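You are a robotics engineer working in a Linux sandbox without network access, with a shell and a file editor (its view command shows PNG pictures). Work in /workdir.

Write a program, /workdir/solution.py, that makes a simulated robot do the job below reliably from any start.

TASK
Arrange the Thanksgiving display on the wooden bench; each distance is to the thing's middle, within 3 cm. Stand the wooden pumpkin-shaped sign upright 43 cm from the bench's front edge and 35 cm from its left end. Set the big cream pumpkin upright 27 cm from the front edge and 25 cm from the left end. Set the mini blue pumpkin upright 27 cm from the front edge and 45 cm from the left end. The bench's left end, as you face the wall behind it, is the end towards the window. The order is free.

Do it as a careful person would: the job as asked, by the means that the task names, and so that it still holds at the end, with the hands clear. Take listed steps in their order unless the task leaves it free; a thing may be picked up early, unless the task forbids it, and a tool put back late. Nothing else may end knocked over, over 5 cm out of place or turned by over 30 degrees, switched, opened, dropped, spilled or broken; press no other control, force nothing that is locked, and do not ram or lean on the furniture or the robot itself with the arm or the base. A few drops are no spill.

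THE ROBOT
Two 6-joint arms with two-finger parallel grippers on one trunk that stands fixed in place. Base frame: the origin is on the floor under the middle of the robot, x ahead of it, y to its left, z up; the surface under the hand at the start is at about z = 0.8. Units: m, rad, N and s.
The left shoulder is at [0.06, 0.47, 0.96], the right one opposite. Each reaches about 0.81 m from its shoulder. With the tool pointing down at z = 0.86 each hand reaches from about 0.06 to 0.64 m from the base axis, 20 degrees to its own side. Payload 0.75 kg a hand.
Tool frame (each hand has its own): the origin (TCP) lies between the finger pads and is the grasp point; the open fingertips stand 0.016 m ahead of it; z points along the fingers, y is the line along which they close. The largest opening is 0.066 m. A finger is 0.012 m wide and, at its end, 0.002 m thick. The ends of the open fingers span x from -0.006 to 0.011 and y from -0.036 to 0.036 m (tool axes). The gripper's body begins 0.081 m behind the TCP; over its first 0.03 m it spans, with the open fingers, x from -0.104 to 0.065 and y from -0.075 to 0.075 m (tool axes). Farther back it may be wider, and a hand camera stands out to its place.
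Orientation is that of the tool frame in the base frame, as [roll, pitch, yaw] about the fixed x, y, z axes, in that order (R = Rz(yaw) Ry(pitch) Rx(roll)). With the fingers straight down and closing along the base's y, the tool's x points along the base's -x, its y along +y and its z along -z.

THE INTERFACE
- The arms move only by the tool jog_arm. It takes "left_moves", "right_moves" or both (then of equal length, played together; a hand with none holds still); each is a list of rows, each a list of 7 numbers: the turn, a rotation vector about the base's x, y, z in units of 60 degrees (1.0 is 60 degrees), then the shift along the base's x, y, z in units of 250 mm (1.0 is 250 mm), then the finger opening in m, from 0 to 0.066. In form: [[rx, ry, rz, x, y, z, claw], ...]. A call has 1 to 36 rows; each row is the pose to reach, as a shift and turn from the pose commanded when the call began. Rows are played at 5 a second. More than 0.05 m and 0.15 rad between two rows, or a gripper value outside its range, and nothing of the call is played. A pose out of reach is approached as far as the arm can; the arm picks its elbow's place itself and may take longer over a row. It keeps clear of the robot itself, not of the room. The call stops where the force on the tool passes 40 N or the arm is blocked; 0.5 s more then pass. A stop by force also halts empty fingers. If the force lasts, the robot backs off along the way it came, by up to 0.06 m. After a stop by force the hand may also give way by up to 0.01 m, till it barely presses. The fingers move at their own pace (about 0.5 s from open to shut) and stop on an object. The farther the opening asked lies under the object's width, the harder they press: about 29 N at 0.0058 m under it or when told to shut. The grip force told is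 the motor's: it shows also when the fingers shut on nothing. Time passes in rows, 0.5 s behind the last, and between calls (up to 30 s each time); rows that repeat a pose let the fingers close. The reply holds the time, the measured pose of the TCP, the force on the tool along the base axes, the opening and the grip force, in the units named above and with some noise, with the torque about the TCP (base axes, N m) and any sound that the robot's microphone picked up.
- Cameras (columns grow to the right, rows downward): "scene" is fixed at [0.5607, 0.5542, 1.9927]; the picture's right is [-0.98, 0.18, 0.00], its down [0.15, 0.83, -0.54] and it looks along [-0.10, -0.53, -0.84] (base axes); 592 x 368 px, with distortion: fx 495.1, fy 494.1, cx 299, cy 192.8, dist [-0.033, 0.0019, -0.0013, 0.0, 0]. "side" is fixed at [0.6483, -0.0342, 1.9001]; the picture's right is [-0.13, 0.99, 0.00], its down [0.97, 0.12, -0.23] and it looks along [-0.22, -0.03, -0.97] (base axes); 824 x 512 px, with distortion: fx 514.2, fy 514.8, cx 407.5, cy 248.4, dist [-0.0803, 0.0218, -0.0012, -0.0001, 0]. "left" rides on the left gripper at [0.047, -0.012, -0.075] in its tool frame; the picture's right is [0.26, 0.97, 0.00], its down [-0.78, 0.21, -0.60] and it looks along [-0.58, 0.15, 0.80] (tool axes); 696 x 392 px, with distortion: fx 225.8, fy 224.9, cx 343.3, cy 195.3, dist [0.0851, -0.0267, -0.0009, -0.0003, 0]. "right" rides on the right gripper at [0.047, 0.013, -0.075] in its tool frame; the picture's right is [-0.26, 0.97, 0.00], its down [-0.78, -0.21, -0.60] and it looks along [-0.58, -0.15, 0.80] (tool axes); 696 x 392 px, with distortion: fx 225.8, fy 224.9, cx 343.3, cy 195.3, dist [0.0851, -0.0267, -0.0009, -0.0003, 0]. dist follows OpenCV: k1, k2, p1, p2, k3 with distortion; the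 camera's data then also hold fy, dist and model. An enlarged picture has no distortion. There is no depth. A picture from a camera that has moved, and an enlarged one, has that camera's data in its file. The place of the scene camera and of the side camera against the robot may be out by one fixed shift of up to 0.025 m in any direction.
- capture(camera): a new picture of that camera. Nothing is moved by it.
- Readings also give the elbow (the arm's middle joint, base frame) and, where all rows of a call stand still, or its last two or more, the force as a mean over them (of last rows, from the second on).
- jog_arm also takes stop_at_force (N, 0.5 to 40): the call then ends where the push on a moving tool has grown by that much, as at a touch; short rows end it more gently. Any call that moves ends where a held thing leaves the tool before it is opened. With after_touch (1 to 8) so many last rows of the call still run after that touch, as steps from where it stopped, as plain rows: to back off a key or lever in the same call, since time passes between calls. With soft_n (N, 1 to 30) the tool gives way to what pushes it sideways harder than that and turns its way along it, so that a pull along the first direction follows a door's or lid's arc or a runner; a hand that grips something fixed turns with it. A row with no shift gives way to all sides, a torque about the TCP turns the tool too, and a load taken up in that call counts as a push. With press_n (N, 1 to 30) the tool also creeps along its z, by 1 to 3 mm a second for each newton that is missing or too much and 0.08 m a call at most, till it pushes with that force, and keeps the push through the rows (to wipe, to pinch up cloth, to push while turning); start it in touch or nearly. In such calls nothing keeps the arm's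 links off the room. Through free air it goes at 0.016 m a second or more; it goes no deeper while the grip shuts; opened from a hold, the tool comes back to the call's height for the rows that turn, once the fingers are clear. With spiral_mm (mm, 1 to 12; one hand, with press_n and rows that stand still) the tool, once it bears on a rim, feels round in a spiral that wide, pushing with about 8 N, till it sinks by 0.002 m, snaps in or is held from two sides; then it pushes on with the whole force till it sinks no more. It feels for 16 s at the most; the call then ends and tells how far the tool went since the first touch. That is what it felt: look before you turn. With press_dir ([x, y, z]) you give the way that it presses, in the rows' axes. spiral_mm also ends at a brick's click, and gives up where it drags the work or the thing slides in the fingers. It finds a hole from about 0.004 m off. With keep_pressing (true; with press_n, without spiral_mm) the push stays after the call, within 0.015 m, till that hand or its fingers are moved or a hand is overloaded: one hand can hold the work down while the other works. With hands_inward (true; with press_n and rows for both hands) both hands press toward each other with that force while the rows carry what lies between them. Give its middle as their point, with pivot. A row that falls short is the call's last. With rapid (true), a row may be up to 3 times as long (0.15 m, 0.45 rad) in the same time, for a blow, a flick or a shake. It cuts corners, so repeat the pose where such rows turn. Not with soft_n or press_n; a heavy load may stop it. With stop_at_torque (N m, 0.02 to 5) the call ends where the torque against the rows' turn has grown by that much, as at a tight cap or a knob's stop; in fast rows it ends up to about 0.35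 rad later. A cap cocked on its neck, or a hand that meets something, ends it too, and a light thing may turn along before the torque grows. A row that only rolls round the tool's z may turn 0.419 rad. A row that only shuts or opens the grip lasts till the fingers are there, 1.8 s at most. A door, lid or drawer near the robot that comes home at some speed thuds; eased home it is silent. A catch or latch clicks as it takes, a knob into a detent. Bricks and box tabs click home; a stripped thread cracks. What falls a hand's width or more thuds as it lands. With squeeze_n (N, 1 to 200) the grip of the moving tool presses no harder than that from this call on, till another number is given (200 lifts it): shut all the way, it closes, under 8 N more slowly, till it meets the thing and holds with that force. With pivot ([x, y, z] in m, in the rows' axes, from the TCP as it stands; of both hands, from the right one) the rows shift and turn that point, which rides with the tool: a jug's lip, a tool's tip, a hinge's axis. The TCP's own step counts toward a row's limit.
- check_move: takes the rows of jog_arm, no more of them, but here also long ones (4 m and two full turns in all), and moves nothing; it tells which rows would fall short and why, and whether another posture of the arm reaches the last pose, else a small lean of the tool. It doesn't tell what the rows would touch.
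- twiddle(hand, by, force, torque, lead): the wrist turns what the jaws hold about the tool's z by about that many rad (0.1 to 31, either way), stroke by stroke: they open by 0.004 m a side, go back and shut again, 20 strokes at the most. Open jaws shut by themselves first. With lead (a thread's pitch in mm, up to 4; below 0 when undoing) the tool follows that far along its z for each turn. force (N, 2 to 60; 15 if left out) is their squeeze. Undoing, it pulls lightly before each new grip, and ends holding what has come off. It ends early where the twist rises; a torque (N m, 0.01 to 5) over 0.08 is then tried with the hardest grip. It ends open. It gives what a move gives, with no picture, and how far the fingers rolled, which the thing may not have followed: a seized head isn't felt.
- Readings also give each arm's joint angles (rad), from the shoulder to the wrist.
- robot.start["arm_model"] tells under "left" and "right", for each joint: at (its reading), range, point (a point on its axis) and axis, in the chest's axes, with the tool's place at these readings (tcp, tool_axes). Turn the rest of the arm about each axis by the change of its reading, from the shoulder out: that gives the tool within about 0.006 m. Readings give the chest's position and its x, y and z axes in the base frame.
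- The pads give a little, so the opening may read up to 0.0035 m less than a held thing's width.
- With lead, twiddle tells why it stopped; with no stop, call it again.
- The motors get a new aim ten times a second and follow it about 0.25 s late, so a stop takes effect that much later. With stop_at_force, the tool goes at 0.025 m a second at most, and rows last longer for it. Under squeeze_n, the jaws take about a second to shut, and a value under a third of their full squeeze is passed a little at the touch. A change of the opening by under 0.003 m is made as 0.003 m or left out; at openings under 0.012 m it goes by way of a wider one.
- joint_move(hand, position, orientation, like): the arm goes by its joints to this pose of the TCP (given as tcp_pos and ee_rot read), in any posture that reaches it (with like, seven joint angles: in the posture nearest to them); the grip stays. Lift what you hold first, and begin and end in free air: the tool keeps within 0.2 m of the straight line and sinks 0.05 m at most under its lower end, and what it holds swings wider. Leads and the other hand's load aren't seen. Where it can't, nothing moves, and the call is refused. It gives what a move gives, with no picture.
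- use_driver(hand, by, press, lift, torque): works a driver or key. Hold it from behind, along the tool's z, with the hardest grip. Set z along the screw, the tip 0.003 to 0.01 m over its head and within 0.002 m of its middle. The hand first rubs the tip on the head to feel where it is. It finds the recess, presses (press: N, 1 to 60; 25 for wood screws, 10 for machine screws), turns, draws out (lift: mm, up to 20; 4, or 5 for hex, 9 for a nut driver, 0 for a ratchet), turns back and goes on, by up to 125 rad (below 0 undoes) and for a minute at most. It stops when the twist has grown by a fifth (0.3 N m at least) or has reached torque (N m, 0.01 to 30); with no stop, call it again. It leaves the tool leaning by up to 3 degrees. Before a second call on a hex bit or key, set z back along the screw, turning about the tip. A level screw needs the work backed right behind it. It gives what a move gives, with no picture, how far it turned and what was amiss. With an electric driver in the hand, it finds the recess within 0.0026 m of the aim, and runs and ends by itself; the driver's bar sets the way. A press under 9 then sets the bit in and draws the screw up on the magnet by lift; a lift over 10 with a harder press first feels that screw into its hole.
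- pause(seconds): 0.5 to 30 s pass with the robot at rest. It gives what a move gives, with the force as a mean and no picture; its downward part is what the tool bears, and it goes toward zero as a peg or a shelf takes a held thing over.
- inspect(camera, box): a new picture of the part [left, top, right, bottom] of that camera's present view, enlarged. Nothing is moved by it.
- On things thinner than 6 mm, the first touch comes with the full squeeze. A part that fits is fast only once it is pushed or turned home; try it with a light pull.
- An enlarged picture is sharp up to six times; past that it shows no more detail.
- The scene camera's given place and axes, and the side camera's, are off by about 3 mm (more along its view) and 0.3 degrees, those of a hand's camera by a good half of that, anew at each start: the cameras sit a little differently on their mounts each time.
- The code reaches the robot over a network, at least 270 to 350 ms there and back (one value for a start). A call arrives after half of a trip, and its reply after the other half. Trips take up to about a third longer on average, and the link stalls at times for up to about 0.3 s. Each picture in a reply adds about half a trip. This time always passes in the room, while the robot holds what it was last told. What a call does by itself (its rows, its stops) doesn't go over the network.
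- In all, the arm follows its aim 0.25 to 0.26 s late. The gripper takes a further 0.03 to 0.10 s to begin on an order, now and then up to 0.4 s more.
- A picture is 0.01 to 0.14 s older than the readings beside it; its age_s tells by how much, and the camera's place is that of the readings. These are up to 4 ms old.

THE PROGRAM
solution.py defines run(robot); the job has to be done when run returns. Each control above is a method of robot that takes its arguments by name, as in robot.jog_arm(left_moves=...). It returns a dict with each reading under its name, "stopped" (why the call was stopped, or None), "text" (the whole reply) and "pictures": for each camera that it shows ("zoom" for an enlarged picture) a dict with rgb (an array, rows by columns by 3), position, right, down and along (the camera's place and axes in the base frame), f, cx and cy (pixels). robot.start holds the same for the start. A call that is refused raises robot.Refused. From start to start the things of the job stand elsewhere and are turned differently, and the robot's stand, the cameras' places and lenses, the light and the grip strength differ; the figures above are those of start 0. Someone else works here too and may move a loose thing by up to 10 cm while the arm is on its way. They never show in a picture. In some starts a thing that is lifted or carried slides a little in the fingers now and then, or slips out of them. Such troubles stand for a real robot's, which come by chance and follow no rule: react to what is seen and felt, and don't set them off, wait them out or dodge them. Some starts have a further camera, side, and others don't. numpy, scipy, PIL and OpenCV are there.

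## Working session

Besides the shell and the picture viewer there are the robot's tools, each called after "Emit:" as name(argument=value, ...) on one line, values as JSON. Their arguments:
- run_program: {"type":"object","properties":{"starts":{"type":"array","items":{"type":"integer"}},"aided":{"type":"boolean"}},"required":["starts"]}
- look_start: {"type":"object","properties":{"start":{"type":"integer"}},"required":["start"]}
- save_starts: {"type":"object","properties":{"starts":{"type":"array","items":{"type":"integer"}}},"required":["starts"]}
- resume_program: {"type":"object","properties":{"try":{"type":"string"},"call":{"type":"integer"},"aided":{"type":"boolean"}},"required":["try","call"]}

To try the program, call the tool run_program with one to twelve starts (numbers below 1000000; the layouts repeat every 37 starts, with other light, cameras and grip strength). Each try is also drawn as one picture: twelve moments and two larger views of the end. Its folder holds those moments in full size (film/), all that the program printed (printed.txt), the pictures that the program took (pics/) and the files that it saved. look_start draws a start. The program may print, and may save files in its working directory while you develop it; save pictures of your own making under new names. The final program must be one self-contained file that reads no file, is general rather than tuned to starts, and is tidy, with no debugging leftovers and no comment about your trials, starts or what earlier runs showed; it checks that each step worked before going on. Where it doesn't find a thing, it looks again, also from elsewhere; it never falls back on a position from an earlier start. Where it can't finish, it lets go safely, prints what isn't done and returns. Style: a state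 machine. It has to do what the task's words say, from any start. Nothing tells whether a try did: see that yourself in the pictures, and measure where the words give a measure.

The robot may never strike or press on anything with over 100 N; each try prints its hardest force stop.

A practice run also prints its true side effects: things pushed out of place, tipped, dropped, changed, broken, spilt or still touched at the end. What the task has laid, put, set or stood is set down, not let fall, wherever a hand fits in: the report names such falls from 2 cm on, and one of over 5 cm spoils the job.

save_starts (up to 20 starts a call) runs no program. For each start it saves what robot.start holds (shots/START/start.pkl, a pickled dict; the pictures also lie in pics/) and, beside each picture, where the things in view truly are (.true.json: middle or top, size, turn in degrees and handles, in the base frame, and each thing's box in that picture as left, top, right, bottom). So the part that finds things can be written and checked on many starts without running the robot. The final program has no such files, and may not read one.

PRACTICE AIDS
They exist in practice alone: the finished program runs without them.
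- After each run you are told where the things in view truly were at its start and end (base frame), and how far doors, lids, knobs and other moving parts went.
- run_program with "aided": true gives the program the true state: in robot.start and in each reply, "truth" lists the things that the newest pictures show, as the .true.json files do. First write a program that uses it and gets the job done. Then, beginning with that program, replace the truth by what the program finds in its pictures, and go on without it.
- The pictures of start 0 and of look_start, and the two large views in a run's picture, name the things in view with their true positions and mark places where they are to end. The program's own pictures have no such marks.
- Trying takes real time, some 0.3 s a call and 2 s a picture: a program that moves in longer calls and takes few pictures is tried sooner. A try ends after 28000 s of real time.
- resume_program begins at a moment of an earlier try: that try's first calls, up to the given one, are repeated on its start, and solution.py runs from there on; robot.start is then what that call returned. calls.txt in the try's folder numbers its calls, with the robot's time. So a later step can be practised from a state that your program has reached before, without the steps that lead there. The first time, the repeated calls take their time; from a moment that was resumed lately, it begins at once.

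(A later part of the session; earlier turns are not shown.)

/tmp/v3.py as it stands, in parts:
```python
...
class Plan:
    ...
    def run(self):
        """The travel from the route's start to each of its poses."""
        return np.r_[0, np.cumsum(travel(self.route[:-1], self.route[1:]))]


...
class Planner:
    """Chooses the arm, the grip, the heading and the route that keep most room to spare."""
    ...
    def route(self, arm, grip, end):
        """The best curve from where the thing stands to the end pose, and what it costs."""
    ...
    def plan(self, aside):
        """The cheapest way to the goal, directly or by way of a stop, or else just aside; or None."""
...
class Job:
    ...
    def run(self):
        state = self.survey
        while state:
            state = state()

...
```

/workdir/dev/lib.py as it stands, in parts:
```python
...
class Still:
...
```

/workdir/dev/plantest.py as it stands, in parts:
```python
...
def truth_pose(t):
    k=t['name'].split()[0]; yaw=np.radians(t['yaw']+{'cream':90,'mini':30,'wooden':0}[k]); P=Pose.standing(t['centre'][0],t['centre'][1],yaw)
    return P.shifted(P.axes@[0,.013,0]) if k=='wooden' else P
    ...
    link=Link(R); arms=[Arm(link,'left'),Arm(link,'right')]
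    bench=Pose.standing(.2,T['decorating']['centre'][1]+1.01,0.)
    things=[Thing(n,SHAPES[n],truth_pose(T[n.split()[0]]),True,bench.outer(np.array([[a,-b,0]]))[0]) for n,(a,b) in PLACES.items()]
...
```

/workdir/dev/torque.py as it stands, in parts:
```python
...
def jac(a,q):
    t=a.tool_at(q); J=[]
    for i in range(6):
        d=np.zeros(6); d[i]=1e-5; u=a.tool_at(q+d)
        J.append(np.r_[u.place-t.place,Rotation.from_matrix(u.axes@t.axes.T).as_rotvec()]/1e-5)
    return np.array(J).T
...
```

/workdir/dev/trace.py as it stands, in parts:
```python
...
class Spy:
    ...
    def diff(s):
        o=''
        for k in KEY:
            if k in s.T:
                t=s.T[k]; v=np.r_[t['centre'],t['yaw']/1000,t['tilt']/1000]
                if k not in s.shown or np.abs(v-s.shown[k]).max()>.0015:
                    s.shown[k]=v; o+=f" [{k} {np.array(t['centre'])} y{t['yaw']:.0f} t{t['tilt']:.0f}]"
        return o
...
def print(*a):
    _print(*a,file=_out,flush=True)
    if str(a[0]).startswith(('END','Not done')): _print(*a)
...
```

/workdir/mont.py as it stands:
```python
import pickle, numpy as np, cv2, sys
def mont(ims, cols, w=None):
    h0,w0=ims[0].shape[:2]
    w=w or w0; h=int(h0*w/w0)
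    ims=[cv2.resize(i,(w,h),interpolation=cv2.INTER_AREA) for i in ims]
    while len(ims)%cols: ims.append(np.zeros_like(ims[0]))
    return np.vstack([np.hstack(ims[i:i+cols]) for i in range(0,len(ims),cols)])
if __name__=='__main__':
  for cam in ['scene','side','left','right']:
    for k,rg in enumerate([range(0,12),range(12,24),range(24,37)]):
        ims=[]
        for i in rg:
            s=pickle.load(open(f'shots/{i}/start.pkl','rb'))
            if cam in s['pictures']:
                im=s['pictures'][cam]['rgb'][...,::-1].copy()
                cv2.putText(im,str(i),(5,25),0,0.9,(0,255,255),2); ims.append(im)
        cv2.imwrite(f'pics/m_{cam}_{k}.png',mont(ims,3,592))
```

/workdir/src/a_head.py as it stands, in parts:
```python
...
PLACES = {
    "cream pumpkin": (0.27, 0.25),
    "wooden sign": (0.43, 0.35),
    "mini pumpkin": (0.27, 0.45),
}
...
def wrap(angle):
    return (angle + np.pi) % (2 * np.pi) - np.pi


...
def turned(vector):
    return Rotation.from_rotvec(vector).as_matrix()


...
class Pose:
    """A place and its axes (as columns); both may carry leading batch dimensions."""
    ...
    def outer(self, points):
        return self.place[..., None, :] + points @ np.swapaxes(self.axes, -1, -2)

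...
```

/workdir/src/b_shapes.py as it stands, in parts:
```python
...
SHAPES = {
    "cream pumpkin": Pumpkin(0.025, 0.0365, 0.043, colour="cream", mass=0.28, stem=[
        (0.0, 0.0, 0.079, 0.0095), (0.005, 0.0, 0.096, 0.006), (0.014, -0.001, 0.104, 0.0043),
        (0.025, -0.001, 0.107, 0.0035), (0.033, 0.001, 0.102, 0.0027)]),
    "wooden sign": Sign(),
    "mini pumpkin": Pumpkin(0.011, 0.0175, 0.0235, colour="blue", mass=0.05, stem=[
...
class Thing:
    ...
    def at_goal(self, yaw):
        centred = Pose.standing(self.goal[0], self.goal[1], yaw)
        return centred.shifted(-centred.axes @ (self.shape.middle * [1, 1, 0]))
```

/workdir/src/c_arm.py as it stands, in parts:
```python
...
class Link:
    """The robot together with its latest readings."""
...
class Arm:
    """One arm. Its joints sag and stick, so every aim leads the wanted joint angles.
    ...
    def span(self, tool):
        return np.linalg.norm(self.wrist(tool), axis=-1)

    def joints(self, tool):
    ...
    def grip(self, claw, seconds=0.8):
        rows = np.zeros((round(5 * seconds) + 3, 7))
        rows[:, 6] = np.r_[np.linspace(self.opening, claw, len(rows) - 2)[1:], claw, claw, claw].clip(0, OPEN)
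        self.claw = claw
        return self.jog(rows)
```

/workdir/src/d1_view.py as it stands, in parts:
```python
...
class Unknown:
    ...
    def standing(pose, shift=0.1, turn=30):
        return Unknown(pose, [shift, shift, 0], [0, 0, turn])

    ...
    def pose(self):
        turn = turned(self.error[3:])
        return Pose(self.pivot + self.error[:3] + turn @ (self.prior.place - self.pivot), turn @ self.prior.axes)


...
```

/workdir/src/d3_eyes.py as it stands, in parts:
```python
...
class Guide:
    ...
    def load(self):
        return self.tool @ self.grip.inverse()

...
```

```bash
cd /workdir; for r in 3128 3129; do echo == $r; grep -B2 -A1 "stopped in" runs/050_start$r/log.txt | cut -c1-200 | sed 's/stopped in row.*reading/STOP/' | cut -c1-130; done; echo == 3126; tail -32 runs/050_start3126/log.txt | cut -c1-150; echo == 35;  awk '$1+0>=85 && $1+0<=222 {p=1} $1+0>222 {p=0} p' runs/050_start35/log.txt | grep -v "  load" | sed 's/stopped in row.*reading/STOP/' | cut -c1-130
```

```text
== 3128
185 282s carry L [ 0.469 -0.051  1.043] w21.9 F16 Fz-10    [wooden [ 0.504 -0.042  0.933] y14 t2]
     load 0.61 0.43 E [25 20 -7] [-0.5  3.1  7.1] est-true [4 2 0] yaw 2 z 11/11 tilt 1/2 grip [ -9   0 225] slid 2 
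189 286s carry L [ 0.477 -0.045  1.037] w21.9 F3 Fz-1 STOPs   [wooden [ 0.511 -0.036  0.927] y13 t2]
191    pic scene  [wooden [ 0.509 -0.036  0.927] y14 t2]
--
193 289s carry L [ 0.475 -0.047  1.036] w21.9 F25 Fz-12    [wooden [ 0.508 -0.038  0.925] y13 t2]
     load 0.60 0.44 E [26 19 -7] [-0.2  3.   7.9] est-true [3 3 0] yaw 3 z 5/4 tilt 1/3 grip [ -9   0 224] slid 2 
197 292s carry L [ 0.477 -0.046  1.036] w21.9 F3 Fz-1 STOPs   [wooden [ 0.509 -0.038  0.927] y13 t3]
     load 0.60 0.44 E [25 19 -6] [-0.   2.8  8.3] est-true [3 3 1] yaw 3 z 5/4 tilt 1/3 grip [ -8   0 225] slid 2 
201 296s carry L [ 0.476 -0.046  1.036] w21.9 F2 Fz-0 STOPs  
     load 0.59 0.44 E [25 19 -6] [-0.3  2.5  7.6] est-true [4 2 1] yaw 3 z 5/4 tilt 1/3 grip [ -8   0 225] slid 2 
== 3129
185 311s lift L [ 0.374 -0.116  1.022] w22.3 F12 Fz-8    [wooden [ 0.399 -0.119  0.926] y0 t2]
     load 0.52 0.52 E [15  9  6] [0.  0.6 3.5] est-true [-6 -1  0] yaw 1 z 5/4 tilt 2/2 grip [ -6   3 223] slid 2 
189 315s carry L [ 0.373 -0.111  1.018] w22.3 F6 Fz-1 STOPs   [wooden [ 0.401 -0.115  0.922] y0 t1]
     load 0.52 0.49 E [15  8  7] [0.  1.1 3.7] est-true [-6 -1  1] yaw 1 z 1/0 tilt 1/1 grip [ -6   3 224] slid 3 
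--
194    pic left  [wooden [ 0.401 -0.115  0.926] y1 t1]
     load 0.52 0.53 E [16  9  8] [0.  1.4 3.6] est-true [-6 -1  2] yaw 0 z 6/4 tilt 1/1 grip [ -6   3 222] slid 3 
197 322s carry L [ 0.374 -0.11   1.021] w22.3 F6 Fz-2 STOPs  
     load 0.52 0.52 E [16  9  7] [0.2 1.5 3.5] est-true [-7 -2  2] yaw 0 z 5/3 tilt 1/1 grip [ -6   3 224] slid 3 
== 3126
     load 0.61 0.42 E [ 1 -6 -1] [ 3.  -2.8  3.6] est-true [-4 -5  0] yaw -1 z 4/4 tilt 2/3 grip [ -9   0 228] slid 2 
151 284s carry R [ 0.644 -0.096  1.044] w21.8 F8 Fz-7    [wooden [ 0.657 -0.109  0.938] y1 t2]
     load 0.61 0.26 E [ 1 -6 -1] [ 2.9 -2.7  3.8] est-true [-5 -5  0] yaw -1 z 17/17 tilt 1/1 grip [ -9  -1 227] slid 2 
155 288s carry R [ 0.639 -0.081  1.041] w21.8 F12 Fz-9    [wooden [ 0.653 -0.094  0.935] y3 t2]
     load 0.63 0.28 E [ 1 -6 -1] [ 2.9 -2.5  3.8] est-true [-4 -5  1] yaw -0 z 14/13 tilt 1/1 grip [ -9   0 227] slid 3 
159 292s carry R [ 0.636 -0.063  1.041] w21.8 F6 Fz-6    [wooden [ 0.652 -0.075  0.936] y5 t1]
     load 0.60 0.23 E [ 1 -6 -1] [ 3.  -2.4  3.9] est-true [-5 -6  0] yaw -0 z 14/14 tilt 0/1 grip [ -9   0 227] slid 3 
163 296s carry R [ 0.632 -0.045  1.043] w21.8 F10 Fz-4    [wooden [ 0.647 -0.056  0.937] y6 t1]
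     load 0.60 0.23 E [ 1 -6 -1] [ 3.  -2.4  3.8] est-true [-4 -5  0] yaw -0 z 15/15 tilt 0/1 grip [ -9   0 227] slid 3 
167 299s carry R [ 0.628 -0.028  1.04 ] w21.8 F12 Fz-8    [wooden [ 0.643 -0.04   0.934] y7 t1]
     load 0.60 0.26 E [ 1 -6 -1] [ 3.  -2.4  3.9] est-true [-5 -6  0] yaw -1 z 12/12 tilt 0/1 grip [ -9   0 227] slid 3 
171 303s carry R [ 0.624 -0.009  1.041] w21.4 F14 Fz-10    [wooden [ 0.636 -0.021  0.932] y8 t4]
     load 0.54 0.30 E [ 1 -6 -1] [ 3.1 -2.3  3.9] est-true [-3 -6  2] yaw -0 z 12/10 tilt 2/4 grip [ -9   1 228] slid 4 
175 307s carry R [0.62  0.009 1.045] w21.4 F14 Fz-3    [wooden [ 0.636 -0.003  0.936] y8 t2]
     load 0.52 0.30 E [ 1 -6 -1] [ 2.9 -2.3  4. ] est-true [-3 -4  2] yaw 1 z 16/14 tilt 0/2 grip [-10   0 229] slid 4 
179 310s carry R [0.614 0.024 1.042] w18.9 F16 Fz-10    [wooden [0.625 0.004 0.928] y7 t4]
     find 0.41 E [ 2 -6 -3] [ 3.1 -2.9  4. ] est-true [-5 -8 -2] yaw 0 z 4/6 tilt 3/4 lean [-2.7  0.5] grip [ -7  11 235]
183 315s level R [0.603 0.025 1.038] w18.9 F9 Fz-8    [wooden [0.62  0.005 0.925] y7 t2]
     find 0.45 E [ 4 -7 -4] [ 3.2 -3.   4.3] est-true [-4 -7 -3] yaw -0 z -0/3 tilt 0/2 lean [-0.2  0.4] grip [ -7  10 234]
187 319s set_down R [0.603 0.026 1.038] w18.9 F2 Fz-2    [wooden [0.618 0.006 0.925] y6 t2]
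188 321s set_down R [0.603 0.027 1.038] w18.9 F9 Fz-1   
189 322s set_down R [0.602 0.026 1.038] w18.9 F14 Fz0   
190 324s set_down R [0.602 0.027 1.038] w18.9 F4 Fz3   
191 325s set_down R [0.602 0.028 1.038] w18.9 F7 Fz6   
     load 0.54 0.35 E [ 4 -7 -4] [ 3.2 -3.1  4.2] est-true [-3 -7 -3] yaw 0 z -0/3 tilt 0/2 grip [ -7  10 235] slid 0 
195 328s set_down R [0.601 0.028 1.038] w18.9 F11 Fz-1   
196 332s release R [0.603 0.025 1.038] w56.0 F2 Fz-1    [wooden [0.614 0.004 0.922] y5 t1]
197 336s withdraw R [ 0.547 -0.041  1.081] w56.0 F6 Fz-1   
198 338s rise R [ 0.548 -0.04   1.101] w56.0 F7 Fz1   
199 345s park R [ 0.299 -0.56   1.104] w56.0 F3 Fz2   
     look False c  [ -4 -10   0] yaw 2 | w  [-2 -5  0] yaw 0 | m  [-2 -9  0] yaw -112
END cream [-3  3] t0 wooden [-16 -16] t1 mini [-119  -40] t0 tries [3, 1, 0]
== 35
85 157s take R [ 0.649 -0.063  1.021] w56.0 F2 Fz0   
86 160s take R [ 0.648 -0.062  1.022] w20.6 F9 Fz2    [wooden [ 0.66  -0.087  0.921] y0 t2]
87 163s lift R [ 0.648 -0.063  1.027] w19.4 F22 Fz-4    [wooden [ 0.655 -0.091  0.924] y2 t2]
91 167s carry R [ 0.649 -0.055  1.044] w19.4 F12 Fz-9    [wooden [ 0.657 -0.084  0.94 ] y0 t1]
95 170s carry R [ 0.638 -0.044  1.038] w19.2 F7 Fz-7    [wooden [ 0.644 -0.074  0.933] y-3 t2]
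99 174s carry R [ 0.623 -0.031  1.043] w19.2 F16 Fz-7    [wooden [ 0.629 -0.062  0.937] y-6 t2]
103 178s carry R [ 0.607 -0.019  1.038] w19.2 F16 Fz-6    [wooden [ 0.611 -0.051  0.931] y-9 t2]
107 182s carry R [ 0.602 -0.015  1.033] w19.2 F13 Fz-10    [wooden [ 0.607 -0.048  0.926] y-9 t2]
111 185s carry R [ 0.604 -0.017  1.032] w19.2 F3 Fz-0 STOP   [wooden [ 0.608 -0.05   0.926] y-9 t3]
115 188s carry R [ 0.601 -0.014  1.031] w19.0 F8 Fz-2 STOP   [wooden [ 0.607 -0.048  0.925] y-8 t2]
119 192s carry R [ 0.602 -0.016  1.033] w19.0 F5 Fz-2 STOP   [wooden [ 0.606 -0.048  0.925] y-10 t2]
123 196s carry R [ 0.587 -0.006  1.036] w19.0 F20 Fz-12    [wooden [ 0.588 -0.037  0.927] y-13 t4]
127 199s carry R [ 0.583 -0.005  1.035] w19.0 F13 Fz-2 STOP   [wooden [ 0.586 -0.036  0.926] y-13 t3]
131 202s carry R [ 0.58  -0.003  1.038] w18.6 F2 Fz-1 STOP   [wooden [ 0.581 -0.032  0.927] y-14 t4]
135 206s carry R [0.577 0.    1.037] w18.6 F9 Fz-2 STOP  
139 209s carry R [0.577 0.    1.037] w18.4 F2 Fz-2 STOP  
143 213s carry R [0.564 0.005 1.04 ] w18.4 F19 Fz-12    [wooden [ 0.566 -0.027  0.928] y-16 t4]
147 216s carry R [0.563 0.005 1.039] w18.4 F12 Fz-3 STOP   [wooden [ 0.564 -0.028  0.927] y-16 t4]
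151 219s carry R [0.56  0.007 1.042] w18.4 F6 Fz-2 STOP   [wooden [ 0.561 -0.026  0.93 ] y-17 t4]
155 223s carry R [0.558 0.01  1.038] w18.4 F14 Fz-2 STOP   [wooden [ 0.562 -0.025  0.926] y-16 t3]
159 226s carry R [0.558 0.009 1.038] w18.4 F4 Fz-1 STOP  
163 230s carry R [0.546 0.014 1.038] w18.4 F4 Fz-0 STOP   [wooden [ 0.55  -0.021  0.925] y-18 t2]
167 233s carry R [0.544 0.013 1.037] w18.2 F16 Fz-1 STOP  
171 237s carry R [0.545 0.013 1.043] w18.2 F34 Fz-10    [wooden [ 0.545 -0.021  0.93 ] y-19 t4]
175 240s carry R [0.545 0.012 1.041] w18.2 F11 Fz-2 STOP   [wooden [ 0.546 -0.022  0.927] y-19 t4]
179 243s carry R [0.545 0.013 1.04 ] w18.2 F8 Fz-2 STOP  
183 247s carry R [0.532 0.017 1.04 ] w18.2 F27 Fz-13    [wooden [ 0.535 -0.018  0.926] y-20 t3]
187 250s carry R [0.531 0.016 1.041] w18.2 F4 Fz-2 STOP  
191 254s carry R [0.529 0.017 1.042] w18.2 F17 Fz-16    [wooden [ 0.534 -0.019  0.928] y-20 t2]
195 258s carry R [0.53  0.018 1.048] w18.2 F8 Fz-4 STOP   [wooden [ 0.534 -0.016  0.934] y-20 t2]
199 261s carry R [0.516 0.02  1.044] w18.2 F17 Fz-15    [wooden [ 0.521 -0.017  0.93 ] y-21 t2]
203 265s carry R [0.504 0.022 1.053] w18.2 F22 Fz-12    [wooden [ 0.509 -0.014  0.938] y-24 t1]
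207 268s carry R [0.502 0.021 1.051] w18.2 F5 Fz-1 STOP   [wooden [ 0.505 -0.013  0.935] y-24 t2]
211 272s carry R [0.492 0.021 1.052] w17.0 F14 Fz-11    [wooden [ 0.487 -0.015  0.928] y-30 t4]
     find 0.64 E [  8 -17 -17] [ 11.6  20.6 -12. ] est-true [ 3  2 -2] yaw 0 z 4/6 tilt 3/4 lean [-3.  -0.3] grip [ -6   6 231]
215 277s level R [0.479 0.027 1.056] w14.7 F2 Fz-1 stopped in row 7 (right hand): the held thing left the tool; the commanded pose
     find 0.63 E [  9 -18 -16] [ 12.   20.4 -11.5] est-true [ 3  2 -2] yaw -0 z -1/1 tilt 1/1 lean [0.7 0.4] grip [ -3  11 241]
219 282s get_clear R [0.479 0.027 1.056] w27.0 F6 Fz-0   
220 285s get_clear R [0.479 0.026 1.097] w27.0 F2 Fz-1   
221 288s release R [0.479 0.027 1.098] w56.0 F5 Fz-2   
222 292s withdraw R [0.39  0.014 1.115] w56.0 F10 Fz2   
```

```bash
cd /workdir/dev; cat torque.py stops2.py | head -90; grep -m2 "stopped in" ../runs/050_start3128/log.txt | cut -c1-300; python3 - <<'EOF'
import pickle
_,J=pickle.load(open('/workdir/runs/050_start3128/jogs.pkl','rb'))
for j in J:
    if j['r']['stopped']: print(j['r']['text']); break
EOF
```

```text
from lib import *
np.set_printoptions(precision=3)
def jac(a,q):
    t=a.tool_at(q); J=[]
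    for i in range(6):
        d=np.zeros(6); d[i]=1e-5; u=a.tool_at(q+d)
        J.append(np.r_[u.place-t.place,Rotation.from_matrix(u.axes@t.axes.T).as_rotvec()]/1e-5)
    return np.array(J).T
def series(run,side):
    start,J=pickle.load(open(f'/workdir/runs/{run}/jogs.pkl','rb')); a=Arm(Link(Still(start)),side); cmd=a.tool; out=[]; seg=0; qp=a.joints(cmd)
    for j in J:
        if j['side']!=side: continue
        R=np.array(j['rows']); a=Arm(Link(Still(j['r'])),side)
        cmd=Pose(cmd.place+R[-1,3:6]*.25,turned(R[-1,:3]*np.radians(60))@cmd.axes)
        if j['r']['stopped']: cmd=a.tool; seg+=1
        q=a.joints(a.tool); w=np.r_[j['r'][side+'_wrist_force'],j['r'][side+'_ft_torque']]
        out.append(dict(n=j['n'],tag=j['tag'],thing=j['thing'],q=q,dq=q-qp,e=wrap(a.joints(cmd)-q),tau=jac(a,q).T@w,F=w[:3],seg=seg,span=a.span(a.tool),stop=bool(j['r']['stopped']),arm=a)); qp=q
    return out
if __name__=='__main__':
  for run in sys.argv[1:]:
    for side in('left','right'):
        S=[s for s in series(run,side) if s['seg']==0]; o=''
        if len(S)<15: continue
        for j in (0,1,2,4):
            e=np.array([s['e'][j] for s in S]); t=np.array([s['tau'][j] for s in S]); r=np.array([s['arm'].reach(s['arm'].tool) for s in S])
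            A=np.c_[e,r,np.ones(len(e))]; x=np.linalg.lstsq(A,t,rcond=None)[0]; o+=f' | j{j} k {x[0]:.0f} r {x[1]:.1f} c {x[2]:.1f} res {(t-A@x).std():.2f} sd {t.std():.2f}'
        print(run,side,len(S),o)
from lib import *
from scipy.optimize import minimize
rows=[]
for pre in sys.argv[1:]:
  for d in sorted(glob.glob(f'/workdir/runs/{pre}*')):
    try: start,J=pickle.load(open(d+'/jogs.pkl','rb'))
    except Exception: continue
    prev=start; k=0
    for j in J:
        if j['tag']=='lift': k+=1
        if j['tag'] in('carry','level') and j['thing'].startswith('wooden'):
            a=Arm(Link(Still(prev)),j['side']); R=np.array(j['rows']); t=a.tool
            end=Pose(t.place+R[-1,3:6]*.25,turned(R[-1,:3]*np.radians(60))@t.axes); q=a.joints(t); dq=wrap(a.joints(end)-q)
            rows.append([hash((d,k))%10**6,'passed' in (j['r']['stopped'] or ''),a.span(t),a.span(end)-a.span(t),*q,*dq,a.outward])
        prev=j['r']
A=np.array(rows,float); y=A[:,1]; span=A[:,2]; ds=A[:,3]; q=A[:,4:10]; dq=A[:,10:16]
print(len(A),y.sum())
for name,m in(('not out',ds<.002),('out',ds>=.002)):
  print(name,'rows: wrist pitch, columns: span')
  for lo,hi in zip([0,20,25,30,35,45],[20,25,30,35,45,180]):
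    o=''
    for a,b in zip([0,.48,.5,.52,.535,.55],[.48,.5,.52,.535,.55,.7]):
        s=m&(np.degrees(q[:,4])>=lo)&(np.degrees(q[:,4])<hi)&(span>=a)&(span<b); o+=f' {int(y[s].sum()):3d}/{s.sum():<4d}'
    print(f'{lo:3d}',o)
import itertools
sg=np.tanh(dq/.004)
print('by sign of shoulder, elbow motion (span>.5)')
for a,b in itertools.product((-1,1),repeat=2):
    s=(np.sign(dq[:,1])==a)&(np.sign(dq[:,2])==b)&(span>.5); print(a,b,int(y[s].sum()),s.sum())
np.set_printoptions(precision=2)
s4=np.sin(q[:,3]); c4=np.cos(q[:,3]); s5=np.sin(q[:,4]); c5=np.cos(q[:,4])
F={'1':0*y+1,'1/h':.15/(.303*np.sin(q[:,2]/2)),'sh':sg[:,1],'el':sg[:,2],'az':np.abs(sg[:,0]),'pitch':sg[:,4]*c4,'roll':(sg[:,5]-sg[:,3]*c5)/s5*s4,'roll4':sg[:,3]*c5/s5*s4,'1/s5':1/s5,'|s4|':np.abs(s4)}
X=np.array(list(F.values())).T
w=minimize(lambda w:np.logaddexp(0,-(2*y-1)*(X@w)).sum()+.01*w@w,np.zeros(X.shape[1]),method='BFGS')
for n,a,e in zip(F,w.x,np.sqrt(np.diag(w.hess_inv))): print(n,round(a,2),'+-',round(e,2))
189 286s carry L [ 0.477 -0.045  1.037] w21.9 F3 Fz-1 stopped in row 5 (left hand): the force on the tool passed its limit at 40 N (the readings   [wooden [ 0.511 -0.036  0.927] y13 t2]
197 292s carry L [ 0.477 -0.046  1.036] w21.9 F3 Fz-1 stopped in row 5 (left hand): the force on the tool passed its limit at 40 N (the readings   [wooden [ 0.509 -0.038  0.927] y13 t3]
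time_s: 285.7
left_tcp_pos: [0.4771, -0.0449, 1.0374]
left_ee_rot: [2.307, 1.108, 1.838]
left_wrist_force: [2.3, -2.0, -0.6]
left_ft_torque: [0.01, 0.0, -0.26]
left_grip_width: 0.0219
left_finger_force: 32.0
left_joint angles: [1.065, 0.572, 0.0, 1.278, -1.433, 0.623, 1.272]
left_elbow: [0.163, 0.2839, 1.1801]
right_tcp_pos: [0.3006, -0.558, 1.1018]
right_ee_rot: [-3.136, 0.004, -3.141]
right_wrist_force: [-0.9, 0.2, 0.6]
right_ft_torque: [0.0, -0.02, 0.02]
right_grip_width: 0.0559
right_finger_force: 0.0
right_joint angles: [-0.347, -0.335, 0.0, 1.777, -0.003, 1.695, -0.349]
right_elbow: [0.0201, -0.4561, 1.2632]
left joints allow a turn about the tool's z of: [4.189, -1.745]
chest position: [0.0003, -0.0001, 0.9599]
chest axes: [[1.0, 0.0, -0.0001], [0.0, 1.0, 0.0], [0.0001, 0.0, 1.0]]
stops so far: 1, the hardest at 40 N
stopped in row 5 (left hand): the force on the tool passed its limit at 40 N (the readings are from after the stop); the commanded pose is now the measured one
```

```bash
cd /workdir/dev; ulimit -v 2500000; export OPENBLAS_NUM_THREADS=1; cat > fr1.py <<'EOF'
from torque import *
rows=[]; taus=[]
for pre in ('028','029','032','041','045','049','050'):
  for d in sorted(glob.glob(f'/workdir/runs/{pre}*')):
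    try: start,J=pickle.load(open(d+'/jogs.pkl','rb'))
    except Exception: continue
    prev=start; k=0
    for j in J:
        if j['tag']=='lift': k+=1
        if j['tag'] in('carry','level','lift') and j['thing'].startswith('wooden'):
            s=j['side']; a=Arm(Link(Still(prev)),s); R=np.array(j['rows']); t=a.tool; b=Arm(Link(Still(j['r'])),s)
            aims=Pose(t.place+R[:,3:6]*.25,turned(R[:,:3]*np.radians(60))@t.axes); q=a.joints(t); q1=b.joints(b.tool)
            w=np.r_[j['r'][s+'_wrist_force'],j['r'][s+'_ft_torque']]
            rows.append(dict(run=d.split('/')[-1],k=k,n=j['n'],tag=j['tag'],side=s,stop='passed' in (j['r']['stopped'] or ''),q=q,q1=q1,dq=wrap(a.joints(aims)-q),Jm=jac(a,q),tau=jac(b,q1).T@w,span=a.span(t),text=j['r']['stopped']))
        prev=j['r']
pickle.dump(rows,open('/tmp/fr.pkl','wb'))
T=np.array([r['tau'] for r in rows if not r['stop']]); print(len(rows),sum(r['stop'] for r in rows)); print(np.percentile(T,[1,10,50,90,99],axis=0))
EOF
timeout 250 python3 fr1.py; timeout 100 python3 torque.py 050_start8012 050_start3114 050_start18 049_start35
```

```text
1232 90
[[-2.428  1.587 -1.713 -1.484 -3.099 -0.186]
 [-1.137  3.319 -0.05  -0.878 -1.338 -0.137]
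 [ 0.23   4.616  2.448 -0.06  -0.051 -0.021]
 [ 1.429  6.437  5.189  0.697  1.683  0.093]
 [ 2.824  9.663  7.115  1.453  2.925  0.141]]
050_start8012 left 124  | j0 k -50 r 1.1 c -1.1 res 1.06 sd 1.10 | j1 k -127 r 3.7 c -1.8 res 1.28 sd 2.58 | j2 k -28 r 0.2 c -0.1 res 2.14 sd 2.19 | j4 k -27 r 4.7 c -2.4 res 1.35 sd 1.36
050_start8012 right 33  | j0 k -40 r -0.3 c 0.1 res 0.56 sd 0.56 | j1 k -158 r -4.9 c 1.4 res 0.87 sd 2.19 | j2 k -170 r -6.5 c 4.1 res 1.38 sd 1.66 | j4 k -15 r -1.2 c 0.8 res 0.66 sd 0.67
050_start3114 left 71  | j0 k -69 r 2.6 c -2.0 res 0.64 sd 0.69 | j1 k -142 r 4.1 c -2.0 res 1.46 sd 2.53 | j2 k -183 r -14.7 c 7.6 res 1.80 sd 2.35 | j4 k -14 r 2.7 c -1.4 res 1.11 sd 1.13
050_start3114 right 35  | j0 k -78 r -0.6 c 0.0 res 0.77 sd 0.80 | j1 k -158 r -7.9 c 1.9 res 1.15 sd 2.38 | j2 k -231 r -4.3 c 3.6 res 1.79 sd 2.19 | j4 k 27 r 0.6 c 0.3 res 1.02 sd 1.03
050_start18 left 64  | j0 k -32 r 1.5 c -1.1 res 0.76 sd 0.78 | j1 k -152 r -0.6 c -0.5 res 1.05 sd 2.43 | j2 k -96 r -6.1 c 4.1 res 1.84 sd 1.91 | j4 k -15 r 1.3 c -0.6 res 0.87 sd 0.90
050_start18 right 34  | j0 k 82 r 1.8 c -2.0 res 1.15 sd 1.16 | j1 k -170 r -5.6 c 0.6 res 0.88 sd 3.54 | j2 k -123 r -0.5 c 2.8 res 1.70 sd 1.83 | j4 k 46 r 1.2 c 0.9 res 1.08 sd 1.09
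049_start35 left 73  | j0 k -29 r 0.7 c -0.5 res 0.86 sd 0.88 | j1 k -109 r 2.4 c -1.2 res 1.15 sd 1.97 | j2 k -53 r 1.9 c -0.6 res 2.15 sd 2.33 | j4 k -55 r 6.2 c -2.9 res 1.17 sd 1.21
049_start35 right 50  | j0 k 20 r 1.2 c -0.8 res 0.76 sd 0.78 | j1 k -98 r -2.1 c 0.9 res 1.10 sd 2.32 | j2 k 10 r 3.0 c -0.7 res 1.75 sd 1.82 | j4 k -2 r 1.0 c -0.2 res 0.88 sd 0.90
```

```bash
cd /workdir/dev; cat > fr2.py <<'EOF'
import pickle,numpy as np,itertools
np.set_printoptions(precision=2,suppress=True,linewidth=200)
R=pickle.load(open('/tmp/fr.pkl','rb')); y=np.array([r['stop'] for r in R])
c=np.array([2.3,3.3,4,1.4,2.8,.14]); lag=np.array([.003,.0185,.007,.0033,.0037,.0035])*1.4
def auc(x): o=np.argsort(np.argsort(x)); return (o[y].mean()-(y.sum()-1)/2)/(~y).sum()
A=np.array([np.linalg.inv(r['Jm'].T)[:3] for r in R]); S=np.array(list(itertools.product((-1,1),repeat=6)))
W=np.linalg.norm(np.einsum('nij,sj->nsi',A,S*c)+[0,0,-5.4],axis=-1); worst=W.max(1)
def moving(r,a):
    s=np.clip(r['dq']/lag,-1,1); return np.linalg.norm((s*c)@a.T+[0,0,-5.4],axis=1).max()
def moving2(r,a):
    s=np.clip(-r['dq']/lag,-1,1); return np.linalg.norm((s*c)@a.T+[0,0,-5.4],axis=1).max()
m1=np.array([moving(r,a) for r,a in zip(R,A)]); m2=np.array([moving2(r,a) for r,a in zip(R,A)]); span=np.array([r['span'] for r in R])
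for n,x in(('worst',worst),('mov',m1),('mov2',m2),('span',span)):
    print(n,round(auc(x),3),np.percentile(x[y],[0,10,50,90]),np.percentile(x[~y],[10,50,90,99]))
for x in (m2,worst):
  e=np.percentile(x,[0,30,50,60,70,80,85,90,95,100]); print([f'{a:.0f}: {y[(x>=a)&(x<=b)].sum()}/{((x>=a)&(x<=b)).sum()}' for a,b in zip(e,e[1:])])
G={}
for i,r in enumerate(R): G.setdefault((r['run'],r['k'],r['side']),[]).append(i)
for g,I in sorted(G.items(),key=lambda t:-np.sort(m2[t[1]])[-min(2,len(t[1]))])[:42]:
    q=np.array([R[i]['q'] for i in I]); print(g,f'{y[I].sum()}/{len(I)} worst {worst[I].min():.0f}-{worst[I].max():.0f} mov',np.sort(m2[I])[-3:].round(),f'span {span[I[0]]:.3f}>{span[I[-1]]:.3f} q3 {q[0,3]:.1f}>{q[-1,3]:.1f} q4 {q[0,4]:.2f}>{q[-1,4]:.2f}')
EOF
python3 fr2.py
```

```text
worst 0.756 [45.96 48.04 60.51 68.54] [40.23 50.04 65.41 75.45]
mov 0.816 [10.7  45.02 53.19 67.85] [26.66 40.06 55.34 70.05]
mov2 0.752 [12.01 43.61 50.54 64.65] [29.89 41.26 56.48 71.56]
span 0.827 [0.51 0.53 0.55 0.56] [0.46 0.52 0.55 0.57]
['6: 5/370', '36: 2/246', '42: 10/123', '46: 19/123', '49: 17/123', '52: 4/62', '54: 5/61', '58: 14/62', '64: 14/62']
['32: 0/370', '45: 17/246', '51: 5/123', '54: 9/123', '57: 12/123', '60: 14/62', '63: 6/61', '66: 20/62', '69: 7/62']
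('050_start3126', 4, 'right') 0/10 worst 59-87 mov [72. 83. 84.] span 0.528>0.576 q3 1.2>0.6 q4 0.32>0.35
('050_start35', 3, 'left') 0/18 worst 45-105 mov [75. 81. 98.] span 0.486>0.532 q3 -1.2>1.9 q4 0.45>0.26
('029_start3127', 2, 'right') 1/19 worst 48-84 mov [67. 74. 80.] span 0.495>0.571 q3 -0.8>0.4 q4 0.42>0.56
('049_start35', 2, 'right') 0/12 worst 62-74 mov [65. 71. 72.] span 0.555>0.568 q3 0.1>0.6 q4 0.30>0.49
('049_start8027', 4, 'right') 14/29 worst 66-72 mov [67. 69. 71.] span 0.555>0.567 q3 -0.5>0.3 q4 0.29>0.42
('049_start6029', 2, 'right') 0/12 worst 64-70 mov [66. 67. 67.] span 0.553>0.562 q3 -0.4>0.5 q4 0.30>0.45
('032_start4031', 2, 'right') 0/13 worst 60-68 mov [65. 66. 67.] span 0.545>0.553 q3 -0.6>0.5 q4 0.26>0.36
('045_start8027', 8, 'left') 1/14 worst 54-72 mov [65. 66. 68.] span 0.532>0.570 q3 -0.9>0.0 q4 0.52>0.46
('029_start3125', 4, 'left') 0/11 worst 57-74 mov [64. 66. 68.] span 0.535>0.569 q3 0.8>0.6 q4 0.45>0.58
('028_start3121', 3, 'left') 1/16 worst 46-72 mov [53. 65. 69.] span 0.520>0.566 q3 1.3>1.0 q4 0.75>0.54
('041_start6029', 2, 'right') 8/22 worst 63-70 mov [65. 65. 66.] span 0.546>0.552 q3 -0.4>0.6 q4 0.20>0.33
('029_start3130', 4, 'left') 0/11 worst 55-72 mov [63. 65. 72.] span 0.527>0.567 q3 0.9>0.7 q4 0.40>0.55
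('050_start8027', 4, 'right') 0/13 worst 61-72 mov [64. 65. 68.] span 0.551>0.566 q3 0.1>0.7 q4 0.28>0.53
('045_start8027', 6, 'right') 30/51 worst 57-68 mov [63. 64. 65.] span 0.547>0.553 q3 -0.4>-1.0 q4 0.22>0.98
('050_start3133', 2, 'right') 0/8 worst 51-67 mov [60. 64. 67.] span 0.506>0.551 q3 1.3>0.8 q4 0.36>0.35
('028_start3123', 2, 'right') 0/23 worst 36-70 mov [59. 63. 63.] span 0.416>0.568 q3 -1.2>-0.0 q4 0.86>0.55
('029_start3133', 4, 'right') 0/8 worst 53-72 mov [56. 62. 68.] span 0.522>0.570 q3 -0.7>0.1 q4 0.44>0.56
('032_start4013', 3, 'left') 2/11 worst 56-65 mov [57. 61. 62.] span 0.541>0.558 q3 1.1>1.0 q4 0.56>0.55
('028_start3115', 3, 'right') 0/24 worst 37-64 mov [57. 60. 64.] span 0.431>0.561 q3 -1.1>-0.0 q4 0.77>0.52
('050_start35', 2, 'right') 18/33 worst 46-74 mov [59. 60. 63.] span 0.554>0.536 q3 -0.6>-1.6 q4 0.30>0.97
('029_start3134', 2, 'right') 0/21 worst 39-79 mov [59. 59. 79.] span 0.499>0.571 q3 -1.3>-0.7 q4 1.25>0.43
('029_start3135', 3, 'right') 0/23 worst 36-64 mov [56. 59. 63.] span 0.414>0.560 q3 -1.1>0.0 q4 0.85>0.52
('028_start3118', 3, 'left') 0/12 worst 49-62 mov [56. 57. 62.] span 0.500>0.550 q3 1.0>0.8 q4 0.41>0.50
('028_start3122', 3, 'left') 0/9 worst 57-62 mov [53. 57. 57.] span 0.541>0.555 q3 0.9>0.9 q4 0.55>0.67
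('032_start4015', 2, 'right') 0/10 worst 47-72 mov [54. 57. 68.] span 0.494>0.569 q3 -0.8>0.2 q4 0.43>0.59
('049_start18', 2, 'right') 0/12 worst 59-61 mov [50. 55. 59.] span 0.534>0.544 q3 0.3>0.8 q4 0.23>0.56
('028_start3120', 5, 'left') 0/9 worst 54-58 mov [54. 55. 55.] span 0.524>0.542 q3 1.0>1.5 q4 0.40>0.45
('050_start18', 3, 'left') 0/8 worst 54-61 mov [54. 55. 60.] span 0.527>0.548 q3 1.3>1.2 q4 0.44>0.48
('028_start3117', 2, 'right') 0/10 worst 44-62 mov [53. 55. 60.] span 0.467>0.556 q3 -0.9>0.1 q4 0.42>0.47
('029_start3129', 6, 'left') 0/5 worst 61-65 mov [41. 55. 62.] span 0.546>0.554 q3 1.2>1.0 q4 0.42>0.46
('050_start18', 2, 'right') 0/14 worst 55-62 mov [54. 54. 55.] span 0.530>0.543 q3 1.2>1.1 q4 0.31>0.66
('049_start19', 2, 'right') 0/8 worst 47-58 mov [52. 54. 57.] span 0.493>0.546 q3 -0.8>-0.1 q4 0.42>0.41
('029_start3126', 4, 'right') 0/11 worst 56-63 mov [52. 54. 61.] span 0.535>0.553 q3 -0.5>-0.4 q4 0.48>0.54
('049_start8012', 3, 'left') 0/16 worst 47-63 mov [52. 54. 60.] span 0.518>0.550 q3 1.5>1.3 q4 0.61>0.43
('050_start8027', 5, 'left') 0/9 worst 49-65 mov [51. 53. 55.] span 0.532>0.558 q3 1.3>1.0 q4 0.83>0.54
('049_start18', 3, 'left') 0/9 worst 55-61 mov [52. 53. 55.] span 0.532>0.546 q3 1.3>1.2 q4 0.44>0.46
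('049_start18', 4, 'left') 0/6 worst 56-64 mov [53. 53. 56.] span 0.540>0.549 q3 1.3>1.1 q4 0.50>0.41
('050_start3120', 2, 'right') 0/15 worst 49-54 mov [51. 53. 53.] span 0.511>0.533 q3 -0.4>-0.6 q4 0.47>0.65
('029_start3126', 5, 'left') 0/8 worst 53-61 mov [51. 53. 53.] span 0.525>0.542 q3 1.3>1.1 q4 0.42>0.40
('028_start3120', 2, 'right') 0/15 worst 50-57 mov [52. 53. 53.] span 0.519>0.542 q3 -0.3>-0.5 q4 0.52>0.70
('050_start3120', 3, 'left') 0/12 worst 42-60 mov [50. 52. 56.] span 0.499>0.547 q3 1.6>1.8 q4 0.62>0.44
('049_start3128', 3, 'left') 0/13 worst 44-60 mov [51. 52. 54.] span 0.490>0.545 q3 1.6>1.2 q4 0.42>0.43
```

```bash
cd /workdir/dev; cat plantest.py; cat > pl2.py <<'EOF'
from lib import *
part=int(sys.argv[1]); 
if len(sys.argv)>2: exec(sys.argv[2])
for i in range(part,37,2):
    s,T=load(i); link=Link(Still(s)); arms=[Arm(link,h) for h in('left','right')]; L=T['decorating']['centre'][1]+1.01; bench=Pose.standing(.2,L,0.)
    things=[Thing(n,SHAPES[n],truth_pose(T[n.split()[0]])) for n in PLACES]
    for t in things: t.goal=bench.outer(np.array([[PLACES[t.name][0],-PLACES[t.name][1],0.]]))[0]
    things[0].pose=things[0].at_goal(0.); t=things[1]; o=f'{i:2d} L{L:.2f} {t.pose.place[0]:.2f} {t.pose.place[1]:.2f}'
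    for k in range(3):
        p=Planner(arms,bench,t,things).plan(False)
        if not p: o+=' NONE'; break
        tools=p.route@p.grip; sp=p.arm.span(tools); z=p.grip.axes[:,2]; q=p.arm.joints(tools)
        o+=f' | {p.arm.side[0]} rel{np.degrees(np.arctan2(z[1],z[0])):.0f} p{np.degrees(np.arcsin(-z[2])):.0f} {sp[0]:.3f}>{sp[-1]:.3f} in{np.maximum(-np.diff(np.maximum(sp,.49)),0).sum()*1e3:.0f} q4 {q[:,4].min():.2f} run{p.run[-1]:.2f} yaw{np.degrees(p.route[-1].yaw):.0f}'
        t.pose=p.route[-1]; p.done=True; t.plans.append(p)
        if t.miss<.01: break
    print(o,flush=True)
EOF
ulimit -v 2500000; export OPENBLAS_NUM_THREADS=1 OMP_NUM_THREADS=1
timeout 250 python3 pl2.py 0 > /tmp/a.txt & timeout 250 python3 pl2.py 1 > /tmp/b.txt; wait; cat /tmp/a.txt /tmp/b.txt | sort -k2,2 -k3,3
```

```text
import sys,time,pickle,numpy as np
sys.path.insert(0,'/workdir'); sys.path.insert(0,'/workdir/dev')
import geo
src=''.join(open(f'/workdir/src/{n}.py').read() for n in ('a_head','b_shapes','c_arm','e_plan')); exec(src)
def truth_pose(t):
    k=t['name'].split()[0]; yaw=np.radians(t['yaw']+{'cream':90,'mini':30,'wooden':0}[k]); P=Pose.standing(t['centre'][0],t['centre'][1],yaw)
    return P.shifted(P.axes@[0,.013,0]) if k=='wooden' else P
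rng=np.random.default_rng(0); shake=float(sys.argv[3]) if len(sys.argv)>3 else 0
for i in range(int(sys.argv[1]),int(sys.argv[2])):
    st,T,B=geo.load(i)
    class R: start=st
    link=Link(R); arms=[Arm(link,'left'),Arm(link,'right')]
    bench=Pose.standing(.2,T['decorating']['centre'][1]+1.01,0.)
    things=[Thing(n,SHAPES[n],truth_pose(T[n.split()[0]]),True,bench.outer(np.array([[a,-b,0]]))[0]) for n,(a,b) in PLACES.items()]
    out=f'{i} L{bench.place[1]:.2f}'; t0=time.time()
    for step in range(8):
        todo=[t for t in things if t.miss>.01]
        if not todo: break
        for t in todo:
            P=Planner(arms,bench,t,things); p=P.plan(False)
            if p: break
        if not p: out+=' NOPLAN '+str([(t.name,t.pose.place.round(2)) for t in todo]); break
        tools=p.route@p.grip; z=tools.axes[:,:,2]; az=np.degrees(np.arctan2(tools.axes[:,1,1],tools.axes[:,0,1]))-90
        D=np.linalg.norm(p.arm.wrist(tools),axis=1); q=p.arm.joints(tools)
        out+=f' |{t.name[0]}{p.arm.side[0].upper()}{"" if np.linalg.norm(p.route[-1].place-t.goal)<.02 else "*"} p{np.degrees(np.arcsin(-z[0,2])):.0f} a{az[0]:.0f}>{az[-1]:.0f} D{D.max()*100:.0f} w{q[:,4].min():.1f} c{P.thing_clearance(p.route,P.others).min()*1e3:.0f}/{P.hand_clearance(p.arm,tools).min()*1e3:.0f}'+(f' y{np.degrees(p.route[-1].yaw):.0f} ({p.route[0].place[0]*100:.0f},{p.route[0].place[1]*100:.0f})>({p.route[-1].place[0]*100:.0f},{p.route[-1].place[1]*100:.0f}) D{D[0]*1e3:.0f}>{D[-1]*1e3:.0f} in{np.maximum(-np.diff(np.maximum(D,.49)),0).sum()*1e3:.0f}' if t.name[0]=='w' else '')
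        t.pose=p.route[-1]; p.done=True; t.plans.append(p)
    print(out,f'{time.time()-t0:.0f}s',flush=True)
 3 L0.32 0.43 -0.25 | r rel-25 p26 0.390>0.553 in0 q4 0.24 run0.42 yaw75
15 L0.32 0.55 -0.35 | r rel-25 p26 0.407>0.553 in0 q4 0.24 run0.47 yaw75
 9 L0.32 0.56 -0.14 | r rel15 p38 0.491>0.519 in0 q4 0.45 run0.10 yaw30 | r rel-25 p26 0.501>0.553 in0 q4 0.24 run0.20 yaw75
27 L0.32 0.56 -0.36 | r rel-25 p26 0.404>0.553 in0 q4 0.24 run0.47 yaw75
 7 L0.32 0.59 -0.38 | r rel-25 p26 0.426>0.553 in0 q4 0.25 run0.48 yaw75
19 L0.32 0.60 -0.13 | r rel25 p26 0.481>0.560 in0 q4 0.20 run0.15 yaw20
 5 L0.32 0.63 -0.41 | r rel-25 p26 0.446>0.553 in0 q4 0.25 run0.52 yaw75
25 L0.32 0.64 -0.13 | r rel45 p20 0.499>0.562 in0 q4 0.33 run0.14 yaw15
 4 L0.32 0.65 -0.39 | r rel-25 p26 0.468>0.553 in0 q4 0.25 run0.50 yaw75
 8 L0.37 0.45 -0.17 | r rel-5 p38 0.430>0.467 in0 q4 0.91 run0.18 yaw15 | l rel-35 p20 0.498>0.551 in0 q4 0.44 run0.25 yaw15
16 L0.37 0.52 -0.18 | r rel-5 p44 0.478>0.505 in0 q4 0.91 run0.17 yaw15 | l rel-35 p20 0.518>0.551 in0 q4 0.44 run0.19 yaw15
21 L0.37 0.54 -0.25 | r rel5 p44 0.444>0.490 in0 q4 0.63 run0.25 yaw15 | l rel-35 p20 0.517>0.551 in0 q4 0.44 run0.19 yaw15
29 L0.37 0.54 -0.19 | r rel15 p38 0.444>0.433 in0 q4 0.48 run0.25 yaw15 | l rel-35 p20 0.498>0.551 in0 q4 0.44 run0.25 yaw15
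10 L0.37 0.57 -0.18 | r rel5 p38 0.480>0.479 in0 q4 0.66 run0.22 yaw0 | l rel-35 p20 0.465>0.551 in0 q4 0.44 run0.27 yaw15
31 L0.37 0.57 -0.20 | r rel15 p38 0.459>0.433 in0 q4 0.46 run0.28 yaw15 | l rel-35 p20 0.498>0.551 in0 q4 0.44 run0.25 yaw15
20 L0.37 0.58 -0.17 | r rel15 p38 0.477>0.433 in0 q4 0.50 run0.25 yaw15 | l rel-35 p20 0.498>0.551 in0 q4 0.44 run0.25 yaw15
22 L0.37 0.58 -0.14 | r rel15 p38 0.502>0.528 in0 q4 0.54 run0.19 yaw15 | l rel-35 p20 0.500>0.551 in0 q4 0.44 run0.13 yaw15
26 L0.37 0.58 -0.26 | r rel5 p44 0.466>0.490 in0 q4 0.62 run0.27 yaw15 | l rel-35 p20 0.517>0.551 in0 q4 0.44 run0.19 yaw15
17 L0.37 0.60 -0.13 | r rel25 p38 0.517>0.520 in0 q4 0.50 run0.19 yaw15 | l rel-35 p20 0.500>0.551 in0 q4 0.44 run0.13 yaw15
13 L0.37 0.61 -0.30 | r rel-5 p44 0.482>0.471 in0 q4 0.70 run0.30 yaw0 | l rel-35 p20 0.509>0.551 in0 q4 0.44 run0.29 yaw15
23 L0.37 0.61 -0.23 | r rel5 p38 0.488>0.438 in0 q4 0.57 run0.26 yaw0 | l rel-35 p20 0.509>0.551 in0 q4 0.44 run0.29 yaw15
33 L0.37 0.63 -0.16 | r rel15 p32 0.511>0.511 in3 q4 0.44 run0.23 yaw15 | l rel-35 p20 0.500>0.551 in0 q4 0.44 run0.13 yaw15
12 L0.37 0.64 -0.19 | r rel15 p38 0.521>0.528 in1 q4 0.54 run0.27 yaw15 | l rel-35 p20 0.500>0.551 in0 q4 0.44 run0.13 yaw15
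30 L0.37 0.64 -0.13 | r rel45 p26 0.517>0.531 in0 q4 0.38 run0.18 yaw15 | l rel-35 p20 0.531>0.551 in0 q4 0.44 run0.07 yaw15
 0 L0.37 0.65 -0.26 | r rel15 p38 0.502>0.528 in0 q4 0.45 run0.33 yaw15 | l rel-35 p20 0.500>0.551 in0 q4 0.44 run0.13 yaw15
 2 L0.37 0.65 -0.16 | r rel25 p32 0.516>0.538 in0 q4 0.34 run0.21 yaw15 | l rel-35 p20 0.531>0.551 in0 q4 0.44 run0.07 yaw15
11 L0.37 0.66 -0.33 | r rel15 p38 0.491>0.460 in1 q4 0.41 run0.38 yaw15 | l rel-35 p20 0.517>0.551 in0 q4 0.44 run0.19 yaw15
18 L0.37 0.66 -0.10 | r rel45 p20 0.531>0.528 in4 q4 0.32 run0.25 yaw50 | l rel-115 p20 0.520>0.550 in0 q4 0.35 run0.16 yaw60
35 L0.37 0.66 -0.07 | r rel45 p20 0.545>0.544 in5 q4 0.29 run0.18 yaw30 | l rel-55 p20 0.524>0.551 in0 q4 0.43 run0.08 yaw35
34 L0.42 0.57 -0.30 | r rel-5 p38 0.441>0.503 in0 q4 0.60 run0.32 yaw0 | l rel-25 p26 0.497>0.538 in0 q4 0.51 run0.29 yaw10
14 L0.42 0.59 -0.05 | r rel25 p26 0.517>0.518 in1 q4 0.36 run0.17 yaw0 | l rel-25 p26 0.435>0.539 in0 q4 0.51 run0.21 yaw10
36 L0.42 0.60 -0.17 | r rel15 p38 0.498>0.529 in0 q4 0.44 run0.29 yaw50 | l rel-125 p26 0.516>0.538 in0 q4 0.50 run0.17 yaw70
 6 L0.42 0.61 -0.24 | r rel5 p38 0.486>0.502 in0 q4 0.55 run0.25 yaw0 | l rel-35 p26 0.501>0.531 in0 q4 0.41 run0.25 yaw15
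28 L0.47 0.48 -0.07 | r rel25 p32 0.448>0.466 in0 q4 0.46 run0.15 yaw0 | l rel-25 p32 0.466>0.529 in0 q4 0.58 run0.29 yaw15
24 L0.47 0.54 -0.09 | r rel15 p38 0.505>0.515 in2 q4 0.66 run0.23 yaw15 | l rel-25 p32 0.457>0.529 in0 q4 0.59 run0.25 yaw15
32 L0.47 0.60 -0.13 | r rel25 p32 0.496>0.518 in0 q4 0.33 run0.16 yaw0 | l rel-25 p26 0.503>0.514 in0 q4 0.51 run0.21 yaw15
 1 L0.47 0.64 -0.15 | r rel25 p32 0.513>0.531 in0 q4 0.34 run0.28 yaw0 | l rel-25 p32 0.450>0.529 in0 q4 0.53 run0.22 yaw15
```

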